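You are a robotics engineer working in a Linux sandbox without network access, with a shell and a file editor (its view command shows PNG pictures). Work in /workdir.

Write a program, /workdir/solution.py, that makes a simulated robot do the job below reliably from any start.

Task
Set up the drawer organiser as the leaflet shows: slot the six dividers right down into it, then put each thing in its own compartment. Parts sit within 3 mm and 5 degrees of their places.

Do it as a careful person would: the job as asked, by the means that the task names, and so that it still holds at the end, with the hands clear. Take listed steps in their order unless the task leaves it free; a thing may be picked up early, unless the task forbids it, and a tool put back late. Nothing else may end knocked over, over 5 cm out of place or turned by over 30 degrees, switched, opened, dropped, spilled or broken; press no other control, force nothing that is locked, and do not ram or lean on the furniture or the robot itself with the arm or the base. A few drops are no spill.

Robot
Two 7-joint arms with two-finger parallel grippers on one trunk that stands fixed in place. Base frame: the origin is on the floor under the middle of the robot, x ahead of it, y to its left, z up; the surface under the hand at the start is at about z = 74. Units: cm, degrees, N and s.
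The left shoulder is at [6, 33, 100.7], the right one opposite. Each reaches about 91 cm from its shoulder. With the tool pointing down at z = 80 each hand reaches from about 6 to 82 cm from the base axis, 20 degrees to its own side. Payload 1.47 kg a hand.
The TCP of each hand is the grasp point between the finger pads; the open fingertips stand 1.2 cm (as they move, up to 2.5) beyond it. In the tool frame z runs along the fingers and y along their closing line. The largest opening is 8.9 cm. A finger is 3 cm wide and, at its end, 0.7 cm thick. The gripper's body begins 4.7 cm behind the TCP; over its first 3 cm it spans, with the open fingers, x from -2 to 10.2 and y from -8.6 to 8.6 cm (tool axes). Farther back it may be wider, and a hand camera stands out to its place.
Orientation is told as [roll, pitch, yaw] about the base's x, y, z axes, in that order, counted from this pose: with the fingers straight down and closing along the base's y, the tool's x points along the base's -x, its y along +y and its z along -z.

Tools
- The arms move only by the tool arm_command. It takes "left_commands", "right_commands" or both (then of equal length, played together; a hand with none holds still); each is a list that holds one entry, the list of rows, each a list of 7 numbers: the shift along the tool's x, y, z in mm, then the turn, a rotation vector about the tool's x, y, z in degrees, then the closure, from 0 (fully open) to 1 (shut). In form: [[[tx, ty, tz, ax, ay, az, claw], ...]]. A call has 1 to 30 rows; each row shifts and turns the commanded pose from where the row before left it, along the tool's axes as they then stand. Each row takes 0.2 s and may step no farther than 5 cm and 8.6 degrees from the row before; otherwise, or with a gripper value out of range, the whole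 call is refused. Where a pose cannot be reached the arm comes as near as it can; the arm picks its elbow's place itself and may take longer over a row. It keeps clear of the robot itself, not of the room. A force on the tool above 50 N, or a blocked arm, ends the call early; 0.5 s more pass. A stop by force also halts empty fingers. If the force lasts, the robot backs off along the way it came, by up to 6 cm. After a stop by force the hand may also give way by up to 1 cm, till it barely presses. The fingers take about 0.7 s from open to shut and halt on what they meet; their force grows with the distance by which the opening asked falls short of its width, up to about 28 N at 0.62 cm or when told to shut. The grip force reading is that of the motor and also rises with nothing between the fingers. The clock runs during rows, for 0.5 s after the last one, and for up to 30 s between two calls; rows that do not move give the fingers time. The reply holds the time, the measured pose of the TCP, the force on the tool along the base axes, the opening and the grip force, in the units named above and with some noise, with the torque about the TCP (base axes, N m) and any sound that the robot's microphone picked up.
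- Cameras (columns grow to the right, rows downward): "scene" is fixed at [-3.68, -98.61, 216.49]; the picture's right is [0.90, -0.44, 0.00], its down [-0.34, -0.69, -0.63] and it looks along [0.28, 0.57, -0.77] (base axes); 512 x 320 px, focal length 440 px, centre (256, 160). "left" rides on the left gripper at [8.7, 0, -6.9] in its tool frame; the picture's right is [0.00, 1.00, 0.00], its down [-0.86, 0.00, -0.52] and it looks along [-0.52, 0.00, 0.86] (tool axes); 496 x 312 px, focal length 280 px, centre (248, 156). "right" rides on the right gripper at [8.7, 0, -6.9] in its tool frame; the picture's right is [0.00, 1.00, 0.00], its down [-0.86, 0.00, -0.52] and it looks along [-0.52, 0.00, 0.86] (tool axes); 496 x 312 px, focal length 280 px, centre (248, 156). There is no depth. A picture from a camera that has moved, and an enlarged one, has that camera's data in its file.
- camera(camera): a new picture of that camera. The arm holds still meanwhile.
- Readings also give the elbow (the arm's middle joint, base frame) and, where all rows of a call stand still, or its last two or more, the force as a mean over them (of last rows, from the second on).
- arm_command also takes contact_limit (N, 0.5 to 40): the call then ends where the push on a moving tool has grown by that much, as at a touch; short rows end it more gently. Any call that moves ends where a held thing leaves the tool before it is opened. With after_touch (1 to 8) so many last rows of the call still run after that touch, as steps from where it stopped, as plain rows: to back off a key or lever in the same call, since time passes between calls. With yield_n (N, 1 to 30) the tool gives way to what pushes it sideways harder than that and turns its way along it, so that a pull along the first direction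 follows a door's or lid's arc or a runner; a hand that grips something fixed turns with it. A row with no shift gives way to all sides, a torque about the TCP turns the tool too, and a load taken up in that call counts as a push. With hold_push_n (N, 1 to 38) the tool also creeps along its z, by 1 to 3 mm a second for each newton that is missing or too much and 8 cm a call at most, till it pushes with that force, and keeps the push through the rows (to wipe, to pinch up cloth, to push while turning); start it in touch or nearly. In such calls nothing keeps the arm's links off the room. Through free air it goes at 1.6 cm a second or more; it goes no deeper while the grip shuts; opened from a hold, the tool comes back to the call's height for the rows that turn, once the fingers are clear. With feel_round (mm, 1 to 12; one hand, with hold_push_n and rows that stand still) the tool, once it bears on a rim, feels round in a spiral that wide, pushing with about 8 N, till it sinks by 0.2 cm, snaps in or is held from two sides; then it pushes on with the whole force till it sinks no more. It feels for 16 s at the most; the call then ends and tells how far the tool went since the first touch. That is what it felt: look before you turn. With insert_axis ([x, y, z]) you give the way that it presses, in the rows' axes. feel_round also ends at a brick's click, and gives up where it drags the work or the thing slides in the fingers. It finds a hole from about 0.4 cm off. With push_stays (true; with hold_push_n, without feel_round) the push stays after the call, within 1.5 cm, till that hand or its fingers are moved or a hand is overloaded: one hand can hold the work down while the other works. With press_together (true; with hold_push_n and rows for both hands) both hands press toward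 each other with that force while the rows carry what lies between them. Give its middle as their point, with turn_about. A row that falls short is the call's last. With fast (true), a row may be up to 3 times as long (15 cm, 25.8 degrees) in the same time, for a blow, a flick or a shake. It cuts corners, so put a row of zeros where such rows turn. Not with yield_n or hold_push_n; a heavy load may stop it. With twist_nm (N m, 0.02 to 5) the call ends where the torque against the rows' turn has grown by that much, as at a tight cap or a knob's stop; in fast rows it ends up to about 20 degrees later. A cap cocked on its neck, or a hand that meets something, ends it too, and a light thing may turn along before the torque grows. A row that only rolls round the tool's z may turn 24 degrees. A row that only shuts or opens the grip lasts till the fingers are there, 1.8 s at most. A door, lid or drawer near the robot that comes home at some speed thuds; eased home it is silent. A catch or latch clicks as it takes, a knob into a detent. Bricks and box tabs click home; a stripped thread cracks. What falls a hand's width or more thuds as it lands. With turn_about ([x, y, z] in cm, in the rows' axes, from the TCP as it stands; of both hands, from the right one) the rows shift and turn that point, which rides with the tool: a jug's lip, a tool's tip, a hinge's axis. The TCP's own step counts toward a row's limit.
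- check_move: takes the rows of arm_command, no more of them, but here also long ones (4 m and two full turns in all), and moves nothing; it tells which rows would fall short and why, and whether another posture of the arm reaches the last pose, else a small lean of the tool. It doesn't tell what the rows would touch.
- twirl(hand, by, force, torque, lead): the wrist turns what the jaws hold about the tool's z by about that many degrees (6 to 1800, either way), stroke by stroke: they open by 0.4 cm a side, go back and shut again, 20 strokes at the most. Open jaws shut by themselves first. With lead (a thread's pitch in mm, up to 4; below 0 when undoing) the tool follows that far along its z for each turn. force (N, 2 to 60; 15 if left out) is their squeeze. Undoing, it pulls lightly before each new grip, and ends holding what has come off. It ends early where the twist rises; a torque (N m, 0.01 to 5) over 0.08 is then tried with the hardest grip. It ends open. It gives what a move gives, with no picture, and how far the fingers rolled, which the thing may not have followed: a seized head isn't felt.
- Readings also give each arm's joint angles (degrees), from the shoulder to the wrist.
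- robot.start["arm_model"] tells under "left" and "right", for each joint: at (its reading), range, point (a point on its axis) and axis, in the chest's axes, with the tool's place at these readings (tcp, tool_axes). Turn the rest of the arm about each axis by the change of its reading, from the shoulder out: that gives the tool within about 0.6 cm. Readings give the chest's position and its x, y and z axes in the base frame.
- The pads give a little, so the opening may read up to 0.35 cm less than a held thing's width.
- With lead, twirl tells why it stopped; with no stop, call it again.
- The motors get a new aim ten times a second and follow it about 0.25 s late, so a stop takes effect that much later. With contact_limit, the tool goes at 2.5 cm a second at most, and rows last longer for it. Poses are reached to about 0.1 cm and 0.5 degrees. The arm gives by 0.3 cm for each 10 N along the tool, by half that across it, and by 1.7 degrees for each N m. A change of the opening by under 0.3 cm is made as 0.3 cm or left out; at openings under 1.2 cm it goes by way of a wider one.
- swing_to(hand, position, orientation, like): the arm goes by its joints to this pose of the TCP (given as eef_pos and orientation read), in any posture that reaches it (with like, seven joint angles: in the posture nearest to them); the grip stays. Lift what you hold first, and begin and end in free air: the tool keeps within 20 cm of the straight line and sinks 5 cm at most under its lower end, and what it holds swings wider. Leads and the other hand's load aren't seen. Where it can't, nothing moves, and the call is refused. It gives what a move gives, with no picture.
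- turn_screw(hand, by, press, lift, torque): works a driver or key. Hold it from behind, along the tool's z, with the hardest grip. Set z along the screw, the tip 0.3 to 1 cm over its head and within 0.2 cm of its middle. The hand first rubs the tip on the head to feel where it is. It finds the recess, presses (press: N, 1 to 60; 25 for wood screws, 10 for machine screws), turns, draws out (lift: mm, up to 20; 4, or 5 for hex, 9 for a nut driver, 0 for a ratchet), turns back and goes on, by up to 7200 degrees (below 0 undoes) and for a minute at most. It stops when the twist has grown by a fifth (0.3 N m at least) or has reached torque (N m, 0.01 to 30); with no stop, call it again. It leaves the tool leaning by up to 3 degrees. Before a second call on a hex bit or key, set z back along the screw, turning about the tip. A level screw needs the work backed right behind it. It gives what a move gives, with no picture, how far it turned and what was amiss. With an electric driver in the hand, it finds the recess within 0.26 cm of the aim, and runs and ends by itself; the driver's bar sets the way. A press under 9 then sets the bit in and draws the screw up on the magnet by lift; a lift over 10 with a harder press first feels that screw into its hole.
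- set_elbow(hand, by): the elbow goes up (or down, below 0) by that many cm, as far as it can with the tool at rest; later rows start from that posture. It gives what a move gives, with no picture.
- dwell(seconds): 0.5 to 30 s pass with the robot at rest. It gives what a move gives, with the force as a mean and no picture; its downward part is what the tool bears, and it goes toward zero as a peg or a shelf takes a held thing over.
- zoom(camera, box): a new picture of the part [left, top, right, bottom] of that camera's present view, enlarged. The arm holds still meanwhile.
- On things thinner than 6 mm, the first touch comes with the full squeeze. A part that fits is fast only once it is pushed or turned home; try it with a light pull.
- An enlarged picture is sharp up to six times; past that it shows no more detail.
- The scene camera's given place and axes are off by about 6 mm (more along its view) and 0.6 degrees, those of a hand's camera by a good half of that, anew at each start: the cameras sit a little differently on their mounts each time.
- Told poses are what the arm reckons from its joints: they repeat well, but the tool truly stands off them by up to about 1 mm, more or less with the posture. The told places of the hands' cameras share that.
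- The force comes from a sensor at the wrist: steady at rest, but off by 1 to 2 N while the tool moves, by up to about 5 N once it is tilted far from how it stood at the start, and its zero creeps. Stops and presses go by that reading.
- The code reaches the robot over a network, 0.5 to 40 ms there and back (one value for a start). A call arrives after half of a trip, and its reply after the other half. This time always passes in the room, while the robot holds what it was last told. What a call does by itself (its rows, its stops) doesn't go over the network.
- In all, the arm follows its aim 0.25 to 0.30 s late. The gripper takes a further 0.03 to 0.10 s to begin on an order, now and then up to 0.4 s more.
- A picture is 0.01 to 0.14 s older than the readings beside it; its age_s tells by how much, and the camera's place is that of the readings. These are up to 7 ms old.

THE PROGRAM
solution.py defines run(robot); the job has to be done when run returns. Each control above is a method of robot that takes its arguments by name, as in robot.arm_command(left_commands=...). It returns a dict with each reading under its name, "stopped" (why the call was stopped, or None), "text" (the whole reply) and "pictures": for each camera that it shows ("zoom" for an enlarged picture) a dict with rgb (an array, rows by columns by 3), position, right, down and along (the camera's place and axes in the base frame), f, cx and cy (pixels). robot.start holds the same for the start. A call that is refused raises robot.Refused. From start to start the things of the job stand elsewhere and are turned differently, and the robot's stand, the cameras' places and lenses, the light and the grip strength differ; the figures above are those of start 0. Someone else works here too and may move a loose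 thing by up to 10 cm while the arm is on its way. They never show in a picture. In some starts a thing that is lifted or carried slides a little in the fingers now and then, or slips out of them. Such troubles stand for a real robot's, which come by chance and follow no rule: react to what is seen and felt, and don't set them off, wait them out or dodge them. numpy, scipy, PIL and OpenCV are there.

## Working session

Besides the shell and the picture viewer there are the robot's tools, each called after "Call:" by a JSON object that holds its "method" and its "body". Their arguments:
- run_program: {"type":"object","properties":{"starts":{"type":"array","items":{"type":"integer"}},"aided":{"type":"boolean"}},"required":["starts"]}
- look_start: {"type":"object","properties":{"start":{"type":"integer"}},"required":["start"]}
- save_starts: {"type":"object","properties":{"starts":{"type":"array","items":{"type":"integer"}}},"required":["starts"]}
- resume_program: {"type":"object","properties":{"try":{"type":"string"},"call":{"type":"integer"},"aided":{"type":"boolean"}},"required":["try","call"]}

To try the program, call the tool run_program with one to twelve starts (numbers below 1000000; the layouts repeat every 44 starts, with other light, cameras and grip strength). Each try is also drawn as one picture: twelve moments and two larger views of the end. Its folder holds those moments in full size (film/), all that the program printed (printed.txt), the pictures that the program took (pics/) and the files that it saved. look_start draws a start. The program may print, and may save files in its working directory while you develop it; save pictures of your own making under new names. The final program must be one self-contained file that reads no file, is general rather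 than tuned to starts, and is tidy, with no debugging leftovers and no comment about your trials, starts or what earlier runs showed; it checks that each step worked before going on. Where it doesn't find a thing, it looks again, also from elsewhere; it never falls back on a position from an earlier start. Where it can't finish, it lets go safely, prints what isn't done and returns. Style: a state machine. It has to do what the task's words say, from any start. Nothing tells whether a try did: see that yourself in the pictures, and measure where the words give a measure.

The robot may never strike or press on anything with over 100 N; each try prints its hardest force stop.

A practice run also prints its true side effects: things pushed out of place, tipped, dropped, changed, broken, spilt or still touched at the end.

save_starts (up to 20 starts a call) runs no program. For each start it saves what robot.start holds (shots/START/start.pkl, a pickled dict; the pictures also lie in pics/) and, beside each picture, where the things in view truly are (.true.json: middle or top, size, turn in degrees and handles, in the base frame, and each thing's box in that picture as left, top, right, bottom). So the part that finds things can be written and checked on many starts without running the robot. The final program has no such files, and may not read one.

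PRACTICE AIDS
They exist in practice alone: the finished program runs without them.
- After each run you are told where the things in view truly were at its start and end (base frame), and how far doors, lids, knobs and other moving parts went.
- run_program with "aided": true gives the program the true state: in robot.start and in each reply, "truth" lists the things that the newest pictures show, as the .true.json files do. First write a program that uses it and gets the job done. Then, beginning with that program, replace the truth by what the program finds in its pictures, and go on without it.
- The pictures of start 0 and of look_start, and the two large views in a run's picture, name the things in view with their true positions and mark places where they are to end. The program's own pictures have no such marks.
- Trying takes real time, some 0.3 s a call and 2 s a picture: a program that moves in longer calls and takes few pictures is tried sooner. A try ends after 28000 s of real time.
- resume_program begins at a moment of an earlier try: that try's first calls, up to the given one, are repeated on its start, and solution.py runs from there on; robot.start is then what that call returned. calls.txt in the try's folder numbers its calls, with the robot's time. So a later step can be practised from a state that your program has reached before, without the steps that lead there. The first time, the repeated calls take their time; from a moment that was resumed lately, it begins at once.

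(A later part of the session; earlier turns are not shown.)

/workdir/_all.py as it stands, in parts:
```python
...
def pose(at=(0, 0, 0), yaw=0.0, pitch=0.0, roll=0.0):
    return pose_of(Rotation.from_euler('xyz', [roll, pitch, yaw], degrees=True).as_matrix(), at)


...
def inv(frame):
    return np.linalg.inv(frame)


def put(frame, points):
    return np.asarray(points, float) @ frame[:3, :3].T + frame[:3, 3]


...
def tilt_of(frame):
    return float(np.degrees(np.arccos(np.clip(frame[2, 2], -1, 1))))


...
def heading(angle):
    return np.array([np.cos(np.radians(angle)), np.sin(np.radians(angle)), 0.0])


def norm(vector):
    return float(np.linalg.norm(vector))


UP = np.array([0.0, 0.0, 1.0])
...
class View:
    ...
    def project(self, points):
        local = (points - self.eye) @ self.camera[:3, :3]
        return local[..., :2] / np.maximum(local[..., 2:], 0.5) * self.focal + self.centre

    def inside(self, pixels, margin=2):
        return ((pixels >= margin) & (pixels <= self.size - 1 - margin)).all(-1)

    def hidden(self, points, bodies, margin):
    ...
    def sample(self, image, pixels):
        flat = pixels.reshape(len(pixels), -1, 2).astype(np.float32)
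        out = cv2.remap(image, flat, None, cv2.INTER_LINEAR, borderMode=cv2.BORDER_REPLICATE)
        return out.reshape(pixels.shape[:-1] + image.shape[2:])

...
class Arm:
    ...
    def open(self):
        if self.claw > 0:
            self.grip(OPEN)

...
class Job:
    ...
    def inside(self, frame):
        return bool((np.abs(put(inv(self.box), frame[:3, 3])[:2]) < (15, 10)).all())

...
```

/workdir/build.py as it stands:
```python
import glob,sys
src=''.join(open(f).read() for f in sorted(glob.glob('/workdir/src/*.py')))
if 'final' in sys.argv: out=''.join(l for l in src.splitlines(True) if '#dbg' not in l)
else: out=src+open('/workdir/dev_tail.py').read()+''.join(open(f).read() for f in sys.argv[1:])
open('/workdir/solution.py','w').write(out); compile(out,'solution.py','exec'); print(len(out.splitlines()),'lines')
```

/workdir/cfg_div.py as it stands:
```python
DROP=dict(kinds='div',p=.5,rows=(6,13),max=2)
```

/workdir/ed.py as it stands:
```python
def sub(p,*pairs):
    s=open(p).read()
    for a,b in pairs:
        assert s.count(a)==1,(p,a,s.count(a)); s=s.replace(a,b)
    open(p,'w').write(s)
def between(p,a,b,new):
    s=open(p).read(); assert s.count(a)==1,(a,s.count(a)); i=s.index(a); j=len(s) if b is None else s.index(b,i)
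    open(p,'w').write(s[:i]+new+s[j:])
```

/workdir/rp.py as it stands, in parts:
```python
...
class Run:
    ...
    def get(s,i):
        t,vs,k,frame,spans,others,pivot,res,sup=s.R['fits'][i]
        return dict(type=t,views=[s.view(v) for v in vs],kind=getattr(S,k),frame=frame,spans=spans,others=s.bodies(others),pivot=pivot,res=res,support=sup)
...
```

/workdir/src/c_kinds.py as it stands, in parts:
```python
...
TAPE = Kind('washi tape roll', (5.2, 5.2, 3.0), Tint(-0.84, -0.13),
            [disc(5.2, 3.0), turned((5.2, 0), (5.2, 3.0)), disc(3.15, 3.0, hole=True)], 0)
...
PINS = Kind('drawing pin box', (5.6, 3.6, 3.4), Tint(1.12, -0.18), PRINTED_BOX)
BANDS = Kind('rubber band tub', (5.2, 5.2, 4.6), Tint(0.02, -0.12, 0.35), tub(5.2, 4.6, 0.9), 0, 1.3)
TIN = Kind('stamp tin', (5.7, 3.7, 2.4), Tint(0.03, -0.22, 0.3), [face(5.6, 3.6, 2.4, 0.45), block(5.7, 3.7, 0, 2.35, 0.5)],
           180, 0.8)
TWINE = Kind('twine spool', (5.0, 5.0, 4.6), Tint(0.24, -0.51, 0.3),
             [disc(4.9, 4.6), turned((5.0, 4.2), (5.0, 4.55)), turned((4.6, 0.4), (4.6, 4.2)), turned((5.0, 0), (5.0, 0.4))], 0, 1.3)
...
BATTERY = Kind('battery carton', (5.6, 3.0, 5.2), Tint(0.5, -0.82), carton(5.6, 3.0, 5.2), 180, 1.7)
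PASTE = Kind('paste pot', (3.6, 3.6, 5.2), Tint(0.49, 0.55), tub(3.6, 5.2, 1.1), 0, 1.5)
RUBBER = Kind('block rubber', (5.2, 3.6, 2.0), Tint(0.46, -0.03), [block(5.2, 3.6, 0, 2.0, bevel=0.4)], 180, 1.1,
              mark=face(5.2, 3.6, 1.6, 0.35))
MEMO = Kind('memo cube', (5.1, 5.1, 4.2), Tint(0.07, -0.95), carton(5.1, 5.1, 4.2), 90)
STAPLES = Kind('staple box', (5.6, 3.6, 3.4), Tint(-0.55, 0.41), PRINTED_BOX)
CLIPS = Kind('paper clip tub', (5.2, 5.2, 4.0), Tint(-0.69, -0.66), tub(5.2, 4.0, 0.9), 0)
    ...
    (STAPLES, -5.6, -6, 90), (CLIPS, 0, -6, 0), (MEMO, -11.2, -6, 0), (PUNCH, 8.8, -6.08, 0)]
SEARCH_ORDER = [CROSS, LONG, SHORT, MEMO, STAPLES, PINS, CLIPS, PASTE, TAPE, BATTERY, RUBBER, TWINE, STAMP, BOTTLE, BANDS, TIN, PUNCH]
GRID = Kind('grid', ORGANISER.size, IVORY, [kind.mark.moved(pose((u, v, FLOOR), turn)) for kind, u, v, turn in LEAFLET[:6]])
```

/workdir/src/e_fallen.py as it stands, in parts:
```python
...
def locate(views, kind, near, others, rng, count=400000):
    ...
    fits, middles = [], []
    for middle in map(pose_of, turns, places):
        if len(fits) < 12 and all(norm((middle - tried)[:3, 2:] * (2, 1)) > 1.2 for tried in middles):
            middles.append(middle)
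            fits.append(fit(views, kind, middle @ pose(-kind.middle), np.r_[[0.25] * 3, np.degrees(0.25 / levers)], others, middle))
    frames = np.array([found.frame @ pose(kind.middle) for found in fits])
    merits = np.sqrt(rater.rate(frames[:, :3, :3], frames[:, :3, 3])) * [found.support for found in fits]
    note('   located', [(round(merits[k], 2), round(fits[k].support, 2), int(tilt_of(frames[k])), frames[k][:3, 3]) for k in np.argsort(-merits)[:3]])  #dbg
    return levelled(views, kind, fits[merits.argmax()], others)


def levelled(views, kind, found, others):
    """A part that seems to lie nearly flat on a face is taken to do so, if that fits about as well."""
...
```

```bash
cd /workdir; python - <<'E'
from ed import *
sub('src/e_fallen.py',('''    return levelled(views, kind, fits[merits.argmax()], others)
''','''    best = fits[merits.argmax()]
    if kind in PALE and upright_evidence(views, kind, best.frame, others) < 0:
        best.frame = best.frame @ pose(2 * kind.middle, roll=180)
    return levelled(views, kind, best, others)


def upright_evidence(views, kind, frame, others):
    """Above 0 if the frame has the right end for the part's top, going by the print on its sides and by what is likely."""
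    length, width, height = kind.size
    ways = np.array([heading(angle) for angle in range(4, 360, 8)])
    spots = ways * width / 2
    if kind.period:
        spots, ways = ways * (0.4 * length, 0, 0) + np.sign(ways) * (0, width / 2, 0), np.sign(ways) * (0, 1, 0)
    contrasts = [0.0]
    for view, z in itertools.product(views, PALE[kind]):
        sight, points = put(inv(frame), view.eye) - kind.middle, put(frame, np.vstack([spots + z * UP, spots + (height - z) * UP]))
        pixels = view.project(points)
        seen = (view.inside(pixels) & ~view.hidden(points, [*others, *view.covers], 0.1)).reshape(2, -1).all(0)
        here, opposite = view.sample(view.lab, pixels)[:, 0].reshape(2, -1)
        contrasts.extend((here - opposite)[seen & (ways @ sight > 0.35 * norm(sight))])
    return np.mean(contrasts) + 6 * frame[2, 2]
'''))
sub('src/c_kinds.py',('''SEARCH_ORDER =''','''# The things whose shape is the same either way up, with the heights at which their sides are paler than if upside down.
PALE = {PINS: (0.87, 2.0), STAPLES: (0.87, 2.0), BATTERY: (4.2,), PASTE: (1.0,), BANDS: (0.9,), CLIPS: (0.9,),
        TAPE: (), TIN: (), TWINE: (), RUBBER: (), MEMO: ()}
SEARCH_ORDER ='''))
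E
cat > t32.py <<'E'
from rp import *
L=pickle.load(open('located.pkl','rb'))
for j,(n,i,f,s,bad) in enumerate(L+[('019_start11',191,None,0,True),('019_start2',179,None,0,0),('019_start16',217,None,0,0),('019_start0',196,None,0,0),('019_start0',237,None,0,0),('019_start2',134,None,0,0)]):
    if j<21: continue
    g=Run(n).get(i); k=g['kind']; f=g['res'] if f is None else f
    if PALE.get(k): print(j,k.name,'tilt %.0f'%tilt_of(f),'BAD' if bad else '','%.1f'%upright_evidence(g['views'],k,f,g['others']))
E
python t32.py
```

```text
22 drawing pin box tilt 90  12.5
24 paste pot tilt 4 BAD -20.5
26 staple box tilt 9  17.1
27 paper clip tub tilt 1  4.3
30 battery carton tilt 98 BAD -30.2
32 drawing pin box tilt 123  -12.2
33 rubber band tub tilt 83  17.6
34 paste pot tilt 33  -0.5
35 battery carton tilt 0  35.0
37 staple box tilt 18  17.1
39 drawing pin box tilt 1  10.3
42 paper clip tub tilt 86  30.3
44 battery carton tilt 1  33.4
48 drawing pin box tilt 114  -11.3
50 rubber band tub tilt 75  29.3
52 paste pot tilt 87  30.8
53 battery carton tilt 91  -32.1
55 staple box tilt 130 BAD -34.9
56 paper clip tub tilt 1  1.1
59 drawing pin box tilt 89  13.3
60 paste pot tilt 24  1.6
61 paper clip tub tilt 1  -0.5
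63 paste pot tilt 86  0.9
64 battery carton tilt 0  38.9
65 staple box tilt 3  17.7
70 paste pot tilt 1  14.2
71 battery carton tilt 1  30.8
74 staple box tilt 16 BAD -2.6
75 paper clip tub tilt 85  11.5
79 paste pot tilt 43  4.8
81 paste pot tilt 0 BAD -18.6
82 paste pot tilt 90  -7.7
83 paper clip tub tilt 90  16.6
84 rubber band tub tilt 28  -11.4
85 paste pot tilt 0  7.9
86 drawing pin box tilt 0  16.9
```

```bash
cd /workdir; python - <<'E'
from ed import *
sub('src/e_fallen.py',('''    spots = ways * width / 2
''','''    spots = ways * (width / 2 - 0.1)
'''),('''    return np.mean(contrasts) + 6 * frame[2, 2]''','''    return np.mean(contrasts) * len(PALE[kind]) + 12 * frame[2, 2]'''))
E
python t32.py | tr '\n' ';'; python build.py cfg_div.py tail_drop.py
```

```text
22 drawing pin box tilt 90  25.1;24 paste pot tilt 4 BAD -12.0;26 staple box tilt 9  34.2;27 paper clip tub tilt 1  17.8;30 battery carton tilt 98 BAD -31.1;32 drawing pin box tilt 123  -24.4;33 rubber band tub tilt 83  26.2;34 paste pot tilt 33  6.8;35 battery carton tilt 0  41.0;37 staple box tilt 18  34.3;39 drawing pin box tilt 1  20.7;42 paper clip tub tilt 86  38.7;44 battery carton tilt 1  39.4;48 drawing pin box tilt 114  -22.6;50 rubber band tub tilt 75  37.7;52 paste pot tilt 87  31.8;53 battery carton tilt 91  -32.2;55 staple box tilt 130 BAD -69.8;56 paper clip tub tilt 1  23.5;59 drawing pin box tilt 89  26.6;60 paste pot tilt 24  14.0;61 paper clip tub tilt 1  18.6;63 paste pot tilt 86  0.9;64 battery carton tilt 0  44.9;65 staple box tilt 3  35.4;70 paste pot tilt 1  29.1;71 battery carton tilt 1  36.8;74 staple box tilt 16 BAD -5.2;75 paper clip tub tilt 85  12.2;79 paste pot tilt 43  12.4;81 paste pot tilt 0 BAD -10.6;82 paste pot tilt 90  -7.6;83 paper clip tub tilt 90  21.5;84 rubber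 band tub tilt 28  -6.5;85 paste pot tilt 0  24.2;86 drawing pin box tilt 0  33.8;1830 lines
```

Call:
{"method": "run_program", "body": {"starts": [0,13,16,17,6,4], "aided": true}}

```text
start 0: the program ran to its end; ended at 413 s after 188 calls; force stops 0; side effects: do long1 on the floor; picture: runs/020_start0/film.png
truly, at the start (base frame, cm): drawer organiser middle [45.9, 5.0, 75.8], turned -90.0 degrees; long divider middle [49.5, 43.5, 76.0], turned 0.0 degrees; long divider middle [49.5, 40.3, 76.0], turned 0.0 degrees; cross divider middle [49.5, 37.1, 76.0], turned 0.0 degrees; cross divider middle [49.5, 33.9, 76.0], turned 0.0 degrees; cross divider middle [49.5, 30.7, 76.0], turned 0.0 degrees; short divider middle [49.5, 27.5, 76.0], turned 0.0 degrees; memo cube middle [45.2, -27.1, 76.5], turned 46.0 degrees; staple box middle [63.0, -6.7, 76.1], turned -87.0 degrees; paper clip tub middle [36.0, -37.2, 76.4], turned -12.0 degrees; hole punch middle [55.8, -17.7, 76.6], turned 2.0 degrees; address stamp middle [47.7, -37.0, 77.3], turned -68.0 degrees; correction fluid bottle middle [62.4, -1.1, 77.7], turned -57.0 degrees; battery carton middle [37.3, -28.2, 77.0], turned -100.0 degrees; paste pot middle [65.5, 13.6, 77.0], turned -74.0 degrees; block rubber middle [57.4, -36.3, 75.4], turned -113.0 degrees
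truly, at the end (base frame, cm): drawer organiser middle [45.9, 4.9, 75.8], turned -90.0 degrees; long divider middle [48.5, 4.9, 75.9], turned -90.0 degrees; long divider middle [24.3, -61.7, 0.2], turned 74.0 degrees; cross divider middle [49.5, 37.1, 76.0], turned 0.0 degrees; cross divider middle [49.5, 33.9, 76.0], turned 0.0 degrees; cross divider middle [49.5, 30.7, 76.0], turned 0.0 degrees; short divider middle [49.5, 27.5, 76.0], turned 0.0 degrees; staple box middle [63.0, -6.7, 76.1], turned -87.0 degrees; paper clip tub middle [36.0, -37.2, 76.4], turned -12.0 degrees; hole punch middle [55.8, -17.7, 76.6], turned 2.0 degrees; address stamp middle [47.7, -37.0, 77.3], turned -68.0 degrees; correction fluid bottle middle [62.4, -1.1, 77.7], turned -57.0 degrees; paste pot middle [65.5, 13.6, 77.0], turned -74.0 degrees; block rubber middle [57.4, -36.3, 75.4], turned -113.0 degrees; washi tape roll middle [57.1, -27.0, 75.9], turned -88.0 degrees; drawing pin box middle [63.0, 21.3, 76.1], turned -86.0 degrees
Slot: the left hand was stopped: forced drop in row 12
solution.py:1801: UserWarning: Gimbal lock detected. Setting third angle to zero since it is not possible to uniquely determine all angles.
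  note('plan',p.arm.name,'BAY'*(p.goal is not None and p.goal is not part.goal),p.cost,'w',p.hold.width,p.opening,'hold',p.hold.tool@FINGERS_DOWN,'pick',p.pick,*(['offer',p.offer] if p.offer is not None else []),*(['place',p.place] if p.place is not None else [])); p=p.then
Hand_over: the left hand was stopped: stopped in row 26 (left hand): the held thing left the tool; the commanded pose is now the measured one
Find: the long divider is not where it was
Find: the long divider is not where it was
Find: the long divider is not where it was
Find: the long divider is not where it was
Find: the long divider is not where it was
Find: the long divider is not where it was
Not done: long divider, cross divider, cross divider, cross divider, short divider, stamp tin, washi tape roll, drawing pin box, twine spool, rubber band tub, block rubber, paste pot, battery carton, address stamp, correction fluid bottle, staple box, paper clip tub, memo cube, hole punch

start 13: the program ran to its end; ended at 443 s after 243 calls; force stops 0; side effects: none; picture: runs/020_start13/film.png
truly, at the start (base frame, cm): drawer organiser middle [55.3, 14.0, 75.8], turned -94.0 degrees; long divider middle [59.5, 53.5, 76.0], turned 0.0 degrees; long divider middle [59.5, 50.3, 76.0], turned 0.0 degrees; cross divider middle [59.5, 47.1, 76.0], turned 0.0 degrees; cross divider middle [59.5, 43.9, 76.0], turned 0.0 degrees; cross divider middle [59.5, 40.7, 76.0], turned 0.0 degrees; short divider middle [59.5, 37.5, 76.0], turned 0.0 degrees; memo cube middle [52.4, -19.6, 76.5], turned 92.0 degrees; staple box middle [73.0, 3.3, 76.1], turned -87.0 degrees; paper clip tub middle [48.6, -27.7, 76.4], turned -89.0 degrees; hole punch middle [66.8, -8.4, 76.6], turned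 1.0 degrees; address stamp middle [60.4, -18.1, 77.3], turned 96.0 degrees; correction fluid bottle middle [76.0, 8.9, 77.7], turned -64.0 degrees; battery carton middle [45.5, -20.1, 77.0], turned 100.0 degrees; paste pot middle [73.0, 24.3, 77.0], turned -90.0 degrees; block rubber middle [68.1, -27.0, 75.4], turned -114.0 degrees
truly, at the end (base frame, cm): drawer organiser middle [55.4, 13.8, 75.8], turned -94.0 degrees; long divider middle [52.7, 14.0, 75.9], turned -94.0 degrees; long divider middle [57.9, 13.7, 75.9], turned -94.0 degrees; cross divider middle [55.1, 10.6, 75.9], turned -4.0 degrees; cross divider middle [55.6, 17.0, 75.9], turned -4.0 degrees; cross divider middle [55.9, 21.8, 75.9], turned -4.0 degrees; short divider middle [57.8, 5.7, 75.9], turned -4.0 degrees; memo cube middle [52.4, -19.6, 76.5], turned 92.0 degrees; staple box middle [73.0, 3.3, 76.1], turned -87.0 degrees; paper clip tub middle [48.6, -27.7, 76.4], turned -89.0 degrees; hole punch middle [66.8, -8.4, 76.6], turned 1.0 degrees; address stamp middle [60.4, -18.1, 77.3], turned 96.0 degrees; correction fluid bottle middle [76.0, 8.9, 77.7], turned -64.0 degrees; battery carton middle [45.5, -20.1, 77.0], turned 100.0 degrees; paste pot middle [73.0, 24.3, 77.0], turned -90.0 degrees; block rubber middle [68.1, -27.0, 75.4], turned -114.0 degrees
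Slot: the left hand was stopped: forced drop in row 6
CRASH

start 16: the program ran to its end; ended at 589 s after 310 calls; force stops 0; side effects: none; picture: runs/020_start16/film.png
truly, at the start (base frame, cm): drawer organiser middle [44.6, 7.8, 75.8], turned -91.0 degrees; long divider middle [49.2, 44.4, 76.0], turned 1.0 degrees; long divider middle [49.3, 41.2, 76.0], turned 1.0 degrees; cross divider middle [49.4, 38.0, 76.0], turned 1.0 degrees; cross divider middle [49.5, 34.8, 76.0], turned 1.0 degrees; cross divider middle [49.5, 31.6, 76.0], turned 1.0 degrees; short divider middle [49.6, 28.4, 76.0], turned 1.0 degrees; memo cube middle [50.8, -24.8, 76.5], turned 57.0 degrees; staple box middle [63.0, -6.7, 76.1], turned -87.0 degrees; paper clip tub middle [40.8, -37.7, 76.4], turned -128.0 degrees; hole punch middle [57.8, -16.2, 76.6], turned 0.0 degrees; address stamp middle [48.8, -32.9, 77.3], turned 14.0 degrees; correction fluid bottle middle [63.0, 0.3, 77.7], turned -90.0 degrees; battery carton middle [39.0, -26.0, 77.0], turned -102.0 degrees; paste pot middle [61.0, 15.6, 77.0], turned -164.0 degrees; block rubber middle [56.9, -34.9, 75.4], turned 54.0 degrees
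truly, at the end (base frame, cm): drawer organiser middle [44.6, 7.7, 75.8], turned -91.0 degrees; long divider middle [42.0, 7.7, 75.9], turned 89.0 degrees; long divider middle [47.2, 7.7, 75.9], turned -91.0 degrees; cross divider middle [44.7, 10.9, 75.9], turned -1.0 degrees; cross divider middle [44.7, 15.7, 75.9], turned 0.0 degrees; cross divider middle [44.6, 4.5, 75.9], turned -1.0 degrees; short divider middle [47.6, -0.4, 75.9], turned -1.0 degrees; memo cube middle [50.8, -24.8, 76.5], turned 57.0 degrees; staple box middle [63.0, -6.7, 76.1], turned -87.0 degrees; paper clip tub middle [40.8, -37.7, 76.4], turned -128.0 degrees; hole punch middle [57.8, -16.2, 76.6], turned 0.0 degrees; address stamp middle [48.8, -32.9, 77.3], turned 14.0 degrees; correction fluid bottle middle [63.0, 0.3, 77.7], turned -90.0 degrees; battery carton middle [39.0, -26.0, 77.0], turned -102.0 degrees; paste pot middle [61.0, 15.6, 77.0], turned -164.0 degrees; block rubber middle [56.9, -34.9, 75.4], turned 54.0 degrees
Slot: the left hand was stopped: forced drop in row 7
Slot: the left hand was stopped: forced drop in row 11
solution.py:1801: UserWarning: Gimbal lock detected. Setting third angle to zero since it is not possible to uniquely determine all angles.
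  note('plan',p.arm.name,'BAY'*(p.goal is not None and p.goal is not part.goal),p.cost,'w',p.hold.width,p.opening,'hold',p.hold.tool@FINGERS_DOWN,'pick',p.pick,*(['offer',p.offer] if p.offer is not None else []),*(['place',p.place] if p.place is not None else [])); p=p.then
CRASH

start 17: the program ran to its end; ended at 601 s after 312 calls; force stops 0; side effects: none; picture: runs/020_start17/film.png
truly, at the start (base frame, cm): drawer organiser middle [38.7, 5.6, 75.8], turned -88.0 degrees; long divider middle [43.3, 44.1, 76.0], turned 2.0 degrees; long divider middle [43.4, 40.9, 76.0], turned 2.0 degrees; cross divider middle [43.5, 37.7, 76.0], turned 2.0 degrees; cross divider middle [43.6, 34.5, 76.0], turned 2.0 degrees; cross divider middle [43.7, 31.3, 76.0], turned 2.0 degrees; short divider middle [43.9, 28.1, 76.0], turned 2.0 degrees; memo cube middle [47.0, -25.8, 76.5], turned -168.0 degrees; staple box middle [58.0, -6.7, 76.1], turned -87.0 degrees; paper clip tub middle [34.3, -35.2, 76.4], turned -90.0 degrees; hole punch middle [52.8, -16.2, 76.6], turned 0.0 degrees; address stamp middle [42.8, -36.2, 77.3], turned -106.0 degrees; correction fluid bottle middle [58.0, 0.3, 77.7], turned -90.0 degrees; battery carton middle [34.0, -26.0, 77.0], turned -102.0 degrees; paste pot middle [58.0, 14.3, 77.0], turned -90.0 degrees; block rubber middle [51.7, -33.8, 75.4], turned 110.0 degrees
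truly, at the end (base frame, cm): drawer organiser middle [38.8, 5.4, 75.8], turned -89.0 degrees; long divider middle [36.2, 5.3, 75.9], turned -89.0 degrees; long divider middle [41.4, 5.4, 75.9], turned -89.0 degrees; cross divider middle [38.6, 13.3, 75.9], turned 1.0 degrees; cross divider middle [38.7, 8.5, 75.9], turned -179.0 degrees; cross divider middle [38.9, 2.2, 75.9], turned 1.0 degrees; short divider middle [42.1, -2.6, 75.9], turned 1.0 degrees; staple box middle [58.0, -6.7, 76.1], turned -87.0 degrees; paper clip tub middle [34.3, -35.2, 76.4], turned -90.0 degrees; hole punch middle [52.8, -16.2, 76.6], turned 0.0 degrees; correction fluid bottle middle [58.0, 0.3, 77.7], turned -90.0 degrees; battery carton middle [34.0, -26.0, 77.0], turned -102.0 degrees; paste pot middle [58.0, 14.3, 77.0], turned -90.0 degrees; washi tape roll middle [53.8, -25.5, 75.9], turned -90.0 degrees; drawing pin box middle [58.0, 21.3, 76.1], turned -86.0 degrees; rubber band tub middle [42.2, -17.1, 76.7], turned -125.0 degrees
Slot: the left hand was stopped: forced drop in row 7
Slot: the left hand was stopped: forced drop in row 7
solution.py:1801: UserWarning: Gimbal lock detected. Setting third angle to zero since it is not possible to uniquely determine all angles.
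  note('plan',p.arm.name,'BAY'*(p.goal is not None and p.goal is not part.goal),p.cost,'w',p.hold.width,p.opening,'hold',p.hold.tool@FINGERS_DOWN,'pick',p.pick,*(['offer',p.offer] if p.offer is not None else []),*(['place',p.place] if p.place is not None else [])); p=p.then
CRASH

start 6: the program ran to its end; ended at 403 s after 184 calls; force stops 0; side effects: none; picture: runs/020_start6/film.png
truly, at the start (base frame, cm): drawer organiser middle [42.9, 15.1, 75.8], turned -93.0 degrees; long divider middle [47.5, 54.4, 76.0], turned -1.0 degrees; long divider middle [47.5, 51.2, 76.0], turned -1.0 degrees; cross divider middle [47.5, 48.0, 76.0], turned -1.0 degrees; cross divider middle [47.4, 44.8, 76.0], turned -1.0 degrees; cross divider middle [47.4, 41.6, 76.0], turned -1.0 degrees; short divider middle [47.4, 38.4, 76.0], turned -1.0 degrees; memo cube middle [46.7, -17.1, 76.5], turned -79.0 degrees; staple box middle [63.0, 3.3, 76.1], turned -87.0 degrees; paper clip tub middle [37.7, -26.7, 76.4], turned -88.0 degrees; hole punch middle [55.4, -7.0, 76.6], turned 2.0 degrees; address stamp middle [47.3, -26.3, 77.3], turned -68.0 degrees; correction fluid bottle middle [61.9, 8.4, 77.7], turned -87.0 degrees; battery carton middle [37.0, -17.5, 77.0], turned -100.0 degrees; paste pot middle [63.0, 24.3, 77.0], turned -90.0 degrees; block rubber middle [57.1, -25.6, 75.4], turned -113.0 degrees
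truly, at the end (base frame, cm): drawer organiser middle [42.9, 15.1, 75.8], turned -93.0 degrees; long divider middle [45.4, 15.0, 75.9], turned -93.0 degrees; long divider middle [46.0, 46.4, 75.9], turned 0.0 degrees; cross divider middle [47.5, 48.0, 76.0], turned -1.0 degrees; cross divider middle [47.4, 44.6, 76.0], turned -1.0 degrees; cross divider middle [47.4, 41.6, 76.0], turned -1.0 degrees; short divider middle [47.4, 38.4, 76.0], turned -1.0 degrees; memo cube middle [46.7, -17.1, 76.5], turned -79.0 degrees; staple box middle [63.0, 3.3, 76.1], turned -87.0 degrees; paper clip tub middle [37.7, -26.7, 76.4], turned -88.0 degrees; hole punch middle [55.4, -7.0, 76.6], turned 2.0 degrees; address stamp middle [47.3, -26.3, 77.3], turned -68.0 degrees; correction fluid bottle middle [61.9, 8.4, 77.7], turned -87.0 degrees; battery carton middle [37.0, -17.5, 77.0], turned -100.0 degrees; paste pot middle [63.0, 24.3, 77.0], turned -90.0 degrees; block rubber middle [57.1, -25.6, 75.4], turned -113.0 degrees
Slot: the left hand was stopped: forced drop in row 9
Find: the long divider is not where it was
Decide: there is no way to grip the long divider
Decide: there is no way to grip the long divider
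Decide: there is no way to grip the long divider
Decide: there is no way to grip the long divider
Not done: long divider, cross divider, cross divider, cross divider, short divider, stamp tin, washi tape roll, drawing pin box, twine spool, rubber band tub, block rubber, paste pot, battery carton, address stamp, correction fluid bottle, staple box, paper clip tub, memo cube, hole punch

start 4: the program ran to its end; ended at 596 s after 282 calls; force stops 0; side effects: none; picture: runs/020_start4/film.png
truly, at the start (base frame, cm): drawer organiser middle [48.9, 18.0, 75.8], turned -91.0 degrees; long divider middle [54.8, 53.7, 76.0], turned 0.0 degrees; long divider middle [54.8, 50.5, 76.0], turned 0.0 degrees; cross divider middle [54.8, 47.3, 76.0], turned 0.0 degrees; cross divider middle [54.9, 44.1, 76.0], turned 0.0 degrees; cross divider middle [54.9, 40.9, 76.0], turned 0.0 degrees; short divider middle [54.9, 37.7, 76.0], turned 0.0 degrees; memo cube middle [57.0, -16.9, 76.5], turned -82.0 degrees; staple box middle [68.0, 3.3, 76.1], turned -87.0 degrees; paper clip tub middle [44.3, -25.2, 76.4], turned -90.0 degrees; hole punch middle [62.8, -6.2, 76.6], turned 0.0 degrees; address stamp middle [56.3, -26.8, 77.3], turned -159.0 degrees; correction fluid bottle middle [69.6, 9.2, 77.7], turned -162.0 degrees; battery carton middle [44.0, -16.0, 77.0], turned -102.0 degrees; paste pot middle [68.0, 24.3, 77.0], turned -90.0 degrees; block rubber middle [63.8, -24.8, 75.4], turned -115.0 degrees
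truly, at the end (base frame, cm): drawer organiser middle [48.9, 18.0, 75.8], turned -92.0 degrees; long divider middle [46.3, 18.0, 75.9], turned 88.0 degrees; long divider middle [51.5, 17.8, 75.9], turned -92.0 degrees; cross divider middle [51.3, 34.3, 74.2], turned -2.0 degrees; cross divider middle [49.1, 25.9, 75.9], turned -2.0 degrees; cross divider middle [54.9, 40.8, 76.0], turned 0.0 degrees; short divider middle [54.9, 37.7, 76.0], turned 0.0 degrees; memo cube middle [57.0, -16.9, 76.5], turned -82.0 degrees; staple box middle [68.0, 3.3, 76.1], turned -87.0 degrees; hole punch middle [62.8, -6.2, 76.6], turned 0.0 degrees; address stamp middle [56.3, -26.8, 77.3], turned -159.0 degrees; correction fluid bottle middle [69.6, 9.2, 77.7], turned -162.0 degrees; paste pot middle [68.0, 24.3, 77.0], turned -90.0 degrees; block rubber middle [63.8, -24.8, 75.4], turned -115.0 degrees; washi tape roll middle [63.8, -15.5, 75.9], turned -90.0 degrees; drawing pin box middle [68.0, 31.3, 76.1], turned -86.0 degrees
Slot: the left hand was stopped: forced drop in row 10
solution.py:1801: UserWarning: Gimbal lock detected. Setting third angle to zero since it is not possible to uniquely determine all angles.
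  note('plan',p.arm.name,'BAY'*(p.goal is not None and p.goal is not part.goal),p.cost,'w',p.hold.width,p.opening,'hold',p.hold.tool@FINGERS_DOWN,'pick',p.pick,*(['offer',p.offer] if p.offer is not None else []),*(['place',p.place] if p.place is not None else [])); p=p.then
Slot: the left hand was stopped: forced drop in row 12
Decide: there is no way to grip the cross divider
Decide: there is no way to grip the cross divider
Decide: there is no way to grip the cross divider
Decide: there is no way to grip the cross divider
Decide: there is no way to grip the cross divider
Not done: cross divider, cross divider, short divider, stamp tin, washi tape roll, drawing pin box, twine spool, rubber band tub, block rubber, paste pot, battery carton, address stamp, correction fluid bottle, staple box, paper clip tub, memo cube, hole punch
```

```bash
cd /workdir; for s in 0 13 16 17 6 4; do echo "=== $s"; grep -E "DROPPED|TROUBLE|fallen|located|offered|HAND_OVER|STOPPED|plan.*offer|along|SystemError" runs/020_start$s/log.txt | cut -c1-230 | head -32; done
```

```text
=== 0
c36 f17 along fit(<49.54 40.30 74.60|0.0 0.0 0.00> s0.65 n541) TRUE-[-0.04 0.00 0.00] yaw -0 tilt 0
c47 f19 DROPPED long divider row 12
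c47 f19 left STOPPED forced drop in row 12 [48.90 21.43 85.57 131.80 0.00 0.20] F [-0.20 0.20 0.10] M [-0.02 -0.02 -0.01] w 0.00
c47 f19 TROUBLE the left hand was stopped: forced drop in row 12
c63 f32    located [[2.69 0.65 93 [48.16 25.86 77.80]] [1.45 0.43 93 [44.11 28.42 77.73]] [1.27 0.39 93 [52.20 23.29 77.88]]]
c63 f33 fallen long divider fit(<48.87 27.03 77.81|90.0 -0.0 -31.97> s0.61 n1599) tilt 90.00 TRUE-[-0.03 0.06 -0.01] yaw -0 tilt 93
c63 f33 plan right  0.00 w 0.40 2.00 hold <-14.70 0.00 1.40|-180.0 90.0 0.00> pick [45.00 -6.04 105.75 -180.00 0.00 -45.00] offer [45.00 6.04 97.05 270.00 -45.00 0.00]
c63 f33 plan left  0.16 w 0.40 2.00 hold <0.00 0.00 3.45|0.0 0.0 0.00> pick [45.00 5.92 97.66 90.00 45.00 0.00] offer [45.00 -5.92 106.60 -90.00 45.00 0.00] place [48.53 4.97 77.95 89.76 0.00 0.00]
c71 f35 == HAND_OVER long divider 160.00 wall 118
c72 f35 left STOPPED stopped in row 26 (left hand): the held thing left the tool; the commanded pose is now the measured one [45.37 9.09 97.02 250.80 -38.10 0.30] F [0.00 0.50 0.10] M [-0.05 -0.01 0.01] w 1.80
c72 f35 TROUBLE the left hand was stopped: stopped in row 26 (left hand): the held thing left the tool; the commanded pose is now the measured one
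c87 f48    located [[0.16 0.08 49 [33.65 8.92 77.16]] [0.15 0.08 47 [33.47 10.53 76.97]] [0.15 0.09 8 [34.34 9.52 76.34]]]
c87 f48 fallen long divider fit(<32.60 8.76 76.25|49.3 4.4 94.91> s0.08 n2010) tilt 49.49 TRUE-[15.85 34.58 -1.16] yaw 85 tilt 0
c93 f55 along fit(<49.53 43.47 74.60|0.0 0.0 -0.01> s0.75 n541) TRUE-[-0.03 0.03 0.00] yaw 0 tilt 0
c125 f66 along fit(<41.57 26.97 74.60|0.0 0.0 2.48> s0.14 n544) TRUE-[6.93 -22.07 -0.10] yaw 88 tilt 0
c125 f66 TROUBLE the long divider is not where it was
c138 f73 along fit(<41.56 26.99 74.60|0.0 0.0 2.51> s0.13 n544) TRUE-[6.94 -22.09 -0.10] yaw 87 tilt 0
c138 f73 TROUBLE the long divider is not where it was
c149 f80 along fit(<40.03 27.41 74.60|0.0 0.0 0.30> s0.16 n547) TRUE-[8.47 -22.51 -0.10] yaw 90 tilt 0
c149 f80 TROUBLE the long divider is not where it was
c160 f87 along fit(<40.06 27.43 74.60|0.0 0.0 0.44> s0.17 n547) TRUE-[8.44 -22.53 -0.10] yaw 90 tilt 0
c160 f87 TROUBLE the long divider is not where it was
c171 f94 along fit(<41.38 27.43 74.60|0.0 0.0 0.41> s0.14 n548) TRUE-[7.12 -22.53 -0.10] yaw 90 tilt 0
c171 f94 TROUBLE the long divider is not where it was
c182 f101 along fit(<40.08 27.49 74.60|0.0 0.0 0.19> s0.19 n549) TRUE-[8.42 -22.59 -0.10] yaw 90 tilt 0
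c182 f101 TROUBLE the long divider is not where it was
=== 13
c36 f17 along fit(<59.53 50.21 74.60|0.0 0.0 0.02> s0.61 n550) TRUE-[-0.03 0.09 0.00] yaw -0 tilt 0
c65 f28 along fit(<59.54 53.45 74.60|0.0 0.0 0.02> s0.68 n553) TRUE-[-0.04 0.05 0.00] yaw -0 tilt 0
c134 f50 DROPPED cross divider row 6
c134 f50 left STOPPED forced drop in row 6 [58.74 39.01 85.60 179.30 0.00 -0.20] F [-0.10 -0.10 -0.20] M [0.03 -0.02 0.01] w 0.00
c134 f50 TROUBLE the left hand was stopped: forced drop in row 6
c152 f63    located [[2.73 0.75 7 [59.48 43.99 76.08]] [1.16 0.36 14 [59.54 44.48 76.13]] [1.06 0.33 32 [59.57 43.46 76.36]]]
c152 f64 fallen cross divider fit(<59.48 43.81 74.69|-7.3 -0.0 0.17> s0.75 n1512) tilt 7.29 TRUE-[0.02 0.01 -0.08] yaw -0 tilt 7
c214 f85 along fit(<59.49 37.50 74.60|0.0 0.0 -0.15> s0.57 n355) TRUE-[0.01 0.00 0.00] yaw 0 tilt 0
    if self.part.kind not in DIVIDERS: raise SystemError('enough')
SystemError: enough
=== 16
c36 f17 along fit(<49.33 41.10 74.60|0.0 0.0 1.36> s0.71 n541) TRUE-[-0.03 0.10 0.00] yaw -0 tilt 0
c51 f19 DROPPED long divider row 7
c51 f19 left STOPPED forced drop in row 7 [48.87 34.00 85.45 161.80 0.00 -0.40] F [0.00 -0.30 -0.50] M [0.03 0.01 0.00] w 0.00
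c51 f19 TROUBLE the left hand was stopped: forced drop in row 7
c71 f32    located [[2.22 0.58 0 [49.11 39.70 77.17]] [1.10 0.37 33 [48.82 39.00 77.50]] [0.97 0.33 0 [60.28 39.16 77.15]]]
c71 f33 fallen long divider fit(<49.10 39.70 75.77|-0.0 0.0 -2.73> s0.58 n2186) tilt 0.00 TRUE-[-0.00 -0.00 -0.07] yaw -0 tilt 0
c108 f44 along fit(<49.23 44.30 74.60|0.0 0.0 1.34> s0.67 n541) TRUE-[-0.03 0.10 0.00] yaw -0 tilt 0
c119 f46 DROPPED long divider row 11
c119 f46 left STOPPED forced drop in row 11 [45.89 27.24 85.55 138.80 -0.40 0.00] F [0.00 0.10 -0.60] M [-0.04 0.01 0.01] w 0.00
c119 f46 TROUBLE the left hand was stopped: forced drop in row 11
c137 f59    located [[2.15 0.60 91 [46.46 32.79 77.65]] [0.87 0.27 91 [46.47 32.80 77.66]] [0.59 0.20 91 [52.13 30.11 77.67]]]
c137 f60 fallen long divider fit(<47.06 34.05 77.65|90.0 -0.0 -25.40> s0.71 n1572) tilt 90.00 TRUE-[0.04 0.01 -0.05] yaw 0 tilt 90
c137 f60 plan right  0.00 w 0.40 2.00 hold <-14.70 0.00 1.40|-180.0 90.0 0.00> pick [45.00 -6.04 105.75 -180.00 0.00 -45.00] offer [45.00 6.04 97.05 270.00 -45.00 0.00]
c137 f60 plan left  0.16 w 0.40 2.00 hold <0.00 0.00 3.45|0.0 0.0 0.00> pick [45.00 5.92 97.66 90.00 45.00 0.00] offer [45.00 -5.92 106.60 -90.00 45.00 0.00] place [42.01 7.74 77.95 89.32 0.00 0.00]
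c145 f62 == HAND_OVER long divider 298.90 wall 237
c150 f63 offered <-0.02 -1.40 2.35|-90.0 0.1 0.00> -> <0.23 -1.44 2.35|-89.9 -0.0 0.03> 0.63 154 TRUE-[0.08 -0.16 0.15] yaw 0 tilt 90
c152 f64 offered <0.23 -1.44 2.35|-89.9 -0.0 0.03> -> <0.32 -1.52 2.33|-90.1 0.1 0.09> 0.86 197 TRUE-[0.16 -0.23 0.19] yaw 0 tilt 90
c157 f64 == HAND_OVER long divider 332.20 wall 271
c162 f65 offered <-1.44 -0.00 14.71|-0.0 -89.9 -180.00> -> <-0.12 -0.03 13.98|1.1 -86.0 178.80> 0.52 329 TRUE-[0.03 -0.55 -1.07] yaw 0 tilt 45
c164 f66 offered <-0.12 -0.03 13.98|1.1 -86.0 178.80> -> <-0.21 -0.02 14.00|0.6 -85.8 179.36> 0.47 340 TRUE-[0.02 -0.51 -1.00] yaw 0 tilt 45
c281 f105 along fit(<49.60 28.32 74.60|0.0 0.0 1.39> s0.62 n355) TRUE-[-0.00 0.08 0.00] yaw -0 tilt 0
    if self.part.kind not in DIVIDERS: raise SystemError('enough')
SystemError: enough
=== 17
c36 f17 along fit(<43.43 41.02 74.60|0.0 0.0 1.71> s0.75 n553) TRUE-[-0.03 -0.12 0.00] yaw 0 tilt 0
c69 f28 along fit(<43.31 44.22 74.60|0.0 0.0 1.70> s0.75 n553) TRUE-[-0.01 -0.12 0.00] yaw 0 tilt 0
c79 f30 DROPPED long divider row 7
c79 f30 left STOPPED forced drop in row 7 [41.92 36.94 85.54 164.60 0.20 -0.20] F [0.00 0.20 -0.20] M [-0.03 0.00 0.00] w 0.00
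c79 f30 TROUBLE the left hand was stopped: forced drop in row 7
c97 f43    located [[3.10 0.69 0 [43.28 43.16 77.04]] [1.74 0.51 24 [43.27 42.60 77.24]] [1.37 0.35 0 [38.49 43.28 77.03]]]
c97 f44 fallen long divider fit(<43.28 43.16 75.64|-0.0 -0.0 -1.35> s0.68 n2184) tilt 0.00 TRUE-[-0.08 -0.06 0.06] yaw 0 tilt 0
c181 f71 DROPPED cross divider row 7
c181 f71 left STOPPED forced drop in row 7 [42.27 27.58 85.55 181.80 0.00 -0.10] F [-0.10 -0.20 -0.10] M [0.03 -0.01 -0.01] w 0.00
c181 f71 TROUBLE the left hand was stopped: forced drop in row 7
c199 f84    located [[2.72 0.60 90 [43.36 34.61 75.86]] [1.95 0.49 89 [43.36 34.60 75.85]] [1.26 0.38 43 [43.38 34.91 75.17]]]
c199 f85 fallen cross divider fit(<43.41 33.20 75.86|-90.0 -0.0 1.77> s0.60 n1174) tilt 90.00 TRUE-[-0.06 -0.00 0.04] yaw 0 tilt 90
c199 f85 plan right  0.00 w 0.40 2.00 hold <9.70 0.00 1.40|-0.0 90.0 0.00> pick [45.00 -4.06 98.68 -180.00 0.00 -45.00] offer [45.00 4.06 93.08 90.00 45.00 -0.00]
c199 f85 plan left  0.23 w 0.40 2.00 hold <0.00 0.00 3.45|0.0 0.0 0.00> pick [45.00 4.15 94.12 270.00 -45.00 0.00] offer [45.00 -4.15 99.53 -90.00 45.00 0.00] place [38.69 8.58 77.95 181.25 0.00 0.00]
c208 f87 == HAND_OVER cross divider 405.60 wall 356
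c213 f88 offered <0.09 1.40 1.75|90.0 -0.0 0.00> -> <0.24 1.29 1.74|89.4 0.1 0.10> 0.76 113 TRUE-[-0.12 0.11 -0.16] yaw 0 tilt 90
c215 f89 offered <0.24 1.29 1.74|89.4 0.1 0.10> -> <0.82 1.03 1.77|89.9 0.1 -0.63> 0.31 158 TRUE-[-0.38 0.53 -0.55] yaw -1 tilt 90
c221 f89 == HAND_OVER cross divider 437.80 wall 390
c226 f90 offered <-1.39 0.00 9.61|0.0 89.9 0.00> -> <-1.18 -0.01 9.63|-146.1 89.7 -146.12> 0.73 226 TRUE-[0.01 0.17 -0.92] yaw 0 tilt 45
c228 f91 offered <-1.18 -0.01 9.63|-146.1 89.7 -146.12> -> <-0.84 -0.01 9.90|-178.8 87.7 -179.21> 0.66 215 TRUE-[0.02 -0.22 -1.00] yaw 0 tilt 45
c283 f110 along fit(<43.86 28.20 74.60|0.0 0.0 1.71> s0.65 n355) TRUE-[0.04 -0.10 0.00] yaw 0 tilt 0
    if self.part.kind not in DIVIDERS: raise SystemError('enough')
SystemError: enough
=== 6
c36 f17 along fit(<47.56 54.31 74.60|0.0 0.0 -0.66> s0.59 n541) TRUE-[-0.06 0.09 0.00] yaw -0 tilt 0
c68 f28 along fit(<47.52 51.13 74.60|0.0 0.0 -0.68> s0.62 n540) TRUE-[-0.02 0.07 0.00] yaw -0 tilt 0
c78 f30 DROPPED long divider row 9
c78 f30 left STOPPED forced drop in row 9 [45.02 39.19 85.47 148.30 0.00 0.00] F [-0.10 -0.30 -0.40] M [0.04 -0.01 -0.01] w 0.00
c78 f30 TROUBLE the left hand was stopped: forced drop in row 9
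c98 f43    located [[0.39 0.25 90 [34.98 46.44 76.05]] [0.36 0.30 66 [34.58 46.65 75.43]] [0.33 0.21 94 [34.86 46.51 76.03]]]
c98 f44 fallen long divider fit(<34.87 45.04 76.07|-90.7 -3.8 -4.27> s0.25 n1028) tilt 90.70 TRUE-[11.02 -0.04 -0.15] yaw 4 tilt 90
c114 f60 along fit(<40.16 48.00 74.60|0.0 0.0 -0.63> s0.21 n540) TRUE-[5.84 -1.60 -0.10] yaw 1 tilt 90
c114 f60 TROUBLE the long divider is not where it was
c130 f73    located [[1.72 0.64 89 [45.98 46.40 75.90]] [0.67 0.32 89 [34.78 46.51 75.94]] [0.37 0.18 8 [43.73 47.86 76.02]]]
c130 f74 fallen long divider fit(<45.99 47.79 75.90|90.0 0.0 -0.48> s0.63 n1127) tilt 90.00 TRUE-[0.02 0.01 0.00] yaw 0 tilt 90
c130 f74 TROUBLE there is no way to grip the long divider
c146 f87    located [[1.91 0.66 90 [45.98 46.40 75.92]] [0.82 0.36 91 [41.17 46.43 75.93]] [0.56 0.23 1 [42.43 48.05 76.02]]]
c146 f88 fallen long divider fit(<45.99 47.80 75.92|90.0 0.0 -0.52> s0.66 n1146) tilt 90.00 TRUE-[0.02 0.00 -0.02] yaw 1 tilt 90
c146 f88 TROUBLE there is no way to grip the long divider
c162 f101    located [[1.91 0.66 90 [46.00 46.40 75.90]] [0.87 0.38 90 [41.19 46.44 75.91]] [0.84 0.39 89 [34.81 46.53 75.91]]]
c162 f102 fallen long divider fit(<46.01 47.80 75.90|90.0 0.0 -0.53> s0.65 n1143) tilt 90.00 TRUE-[0.01 -0.00 -0.00] yaw 1 tilt 90
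c162 f102 TROUBLE there is no way to grip the long divider
c178 f115    located [[1.89 0.65 89 [45.99 46.40 75.93]] [0.82 0.35 90 [41.19 46.45 75.93]] [0.54 0.22 34 [46.07 47.29 76.39]]]
c178 f116 fallen long divider fit(<46.00 47.80 75.93|90.0 0.0 -0.50> s0.65 n1144) tilt 90.00 TRUE-[0.01 -0.00 -0.03] yaw 1 tilt 90
c178 f116 TROUBLE there is no way to grip the long divider
=== 4
c36 f17 along fit(<54.87 50.46 74.60|0.0 0.0 0.35> s0.70 n553) TRUE-[-0.07 0.04 0.00] yaw -0 tilt 0
c66 f28 along fit(<54.84 53.68 74.60|0.0 0.0 0.30> s0.66 n554) TRUE-[-0.04 0.02 0.00] yaw -0 tilt 0
c76 f30 DROPPED long divider row 10
c76 f30 left STOPPED forced drop in row 10 [51.42 39.44 85.60 143.40 0.10 -0.30] F [0.00 0.10 0.20] M [-0.02 0.00 0.00] w 0.00
c76 f30 TROUBLE the left hand was stopped: forced drop in row 10
c94 f43    located [[2.85 0.76 90 [52.75 41.95 77.65]] [1.46 0.49 90 [42.10 45.36 77.64]] [1.27 0.42 90 [48.18 43.41 77.65]]]
c94 f44 fallen long divider fit(<53.17 43.29 77.65|90.0 -0.0 -17.68> s0.76 n1616) tilt 90.00 TRUE-[-0.05 0.05 -0.05] yaw -0 tilt 90
c94 f44 plan right  0.00 w 0.40 2.00 hold <-14.70 0.00 1.40|-180.0 90.0 0.00> pick [45.00 -6.93 105.75 -180.00 0.00 -45.00] offer [45.00 6.93 95.28 270.00 -45.00 0.00]
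c94 f44 plan left  0.17 w 0.40 2.00 hold <0.00 0.00 3.45|0.0 0.0 0.00> pick [45.00 5.92 97.66 90.00 45.00 0.00] offer [45.00 -5.92 106.60 -90.00 45.00 0.00] place [46.29 17.98 77.95 88.40 0.00 0.00]
c102 f46 == HAND_OVER long divider 220.70 wall 171
c107 f47 offered <-2.46 -1.40 2.37|-90.0 0.0 0.00> -> <-2.81 -1.40 2.46|-90.2 -0.0 -0.47> 0.55 162 TRUE-[0.04 0.36 -0.30] yaw -1 tilt 90
c109 f48 offered <-2.81 -1.40 2.46|-90.2 -0.0 -0.47> -> <-3.03 -1.09 2.48|-89.9 -0.0 -1.23> 0.45 195 TRUE-[-0.26 0.42 -0.43] yaw -2 tilt 90
c117 f48 == HAND_OVER long divider 258.10 wall 209
c122 f49 offered <-1.43 -0.00 14.69|-0.0 -89.9 -180.00> -> <-1.29 0.01 14.61|36.0 -89.8 144.02> 0.50 338 TRUE-[0.01 0.08 -0.85] yaw 0 tilt 44
c124 f50 offered <-1.29 0.01 14.61|36.0 -89.8 144.02> -> <-1.42 -0.02 14.67|174.6 -89.0 5.41> 0.47 337 TRUE-[0.04 0.15 -0.73] yaw 0 tilt 44
c200 f75 DROPPED cross divider row 12
c200 f75 left STOPPED forced drop in row 12 [50.56 28.23 85.56 179.20 0.10 -0.10] F [0.20 0.00 -0.20] M [0.01 0.04 -0.01] w 0.00
c200 f75 TROUBLE the left hand was stopped: forced drop in row 12
c214 f88    located [[1.09 0.48 82 [51.35 34.20 74.31]] [0.78 0.39 21 [51.31 35.01 75.75]] [0.61 0.34 97 [44.72 34.41 74.52]]]
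c214 f89 fallen cross divider fit(<51.27 32.79 74.42|-90.0 -0.0 -1.79> s0.68 n694) tilt 89.98 TRUE-[-0.02 0.11 -0.22] yaw -0 tilt 90
c214 f89 TROUBLE there is no way to grip the cross divider
c228 f102    located [[1.31 0.52 81 [51.35 34.23 74.34]] [1.23 0.52 90 [51.37 34.29 74.23]] [0.68 0.31 50 [51.28 34.48 75.19]]]
c228 f102 fallen cross divider fit(<51.31 32.85 74.13|-81.2 -0.2 -1.65> s0.52 n744) tilt 81.21 TRUE-[-0.05 0.07 -0.14] yaw -0 tilt 90
c228 f102 TROUBLE there is no way to grip the cross divider
c244 f115    located [[2.05 0.74 88 [51.35 34.24 74.30]] [0.92 0.48 80 [51.29 34.24 74.52]] [0.88 0.41 130 [51.30 34.49 75.16]]]
c244 f116 fallen cross divider fit(<51.30 32.89 74.22|-90.0 0.0 -1.82> s0.82 n659) tilt 90.00 TRUE-[-0.05 0.02 -0.02] yaw -0 tilt 90
c244 f116 TROUBLE there is no way to grip the cross divider
c260 f129    located [[2.30 0.82 90 [51.37 34.27 74.23]] [0.95 0.41 88 [51.34 34.22 74.38]] [0.82 0.38 129 [51.28 34.47 75.16]]]
c260 f130 fallen cross divider fit(<51.32 32.88 74.23|-90.0 0.0 -1.85> s0.82 n660) tilt 90.00 TRUE-[-0.06 0.02 -0.03] yaw -0 tilt 90
c260 f130 TROUBLE there is no way to grip the cross divider
c276 f143    located [[1.92 0.72 86 [51.36 34.24 74.29]] [1.15 0.51 89 [51.36 34.24 74.35]] [0.89 0.43 118 [51.32 34.40 74.86]]]
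c276 f144 fallen cross divider fit(<51.32 32.88 74.22|-90.0 0.0 -1.86> s0.83 n657) tilt 90.00 TRUE-[-0.06 0.02 -0.02] yaw -0 tilt 90
```

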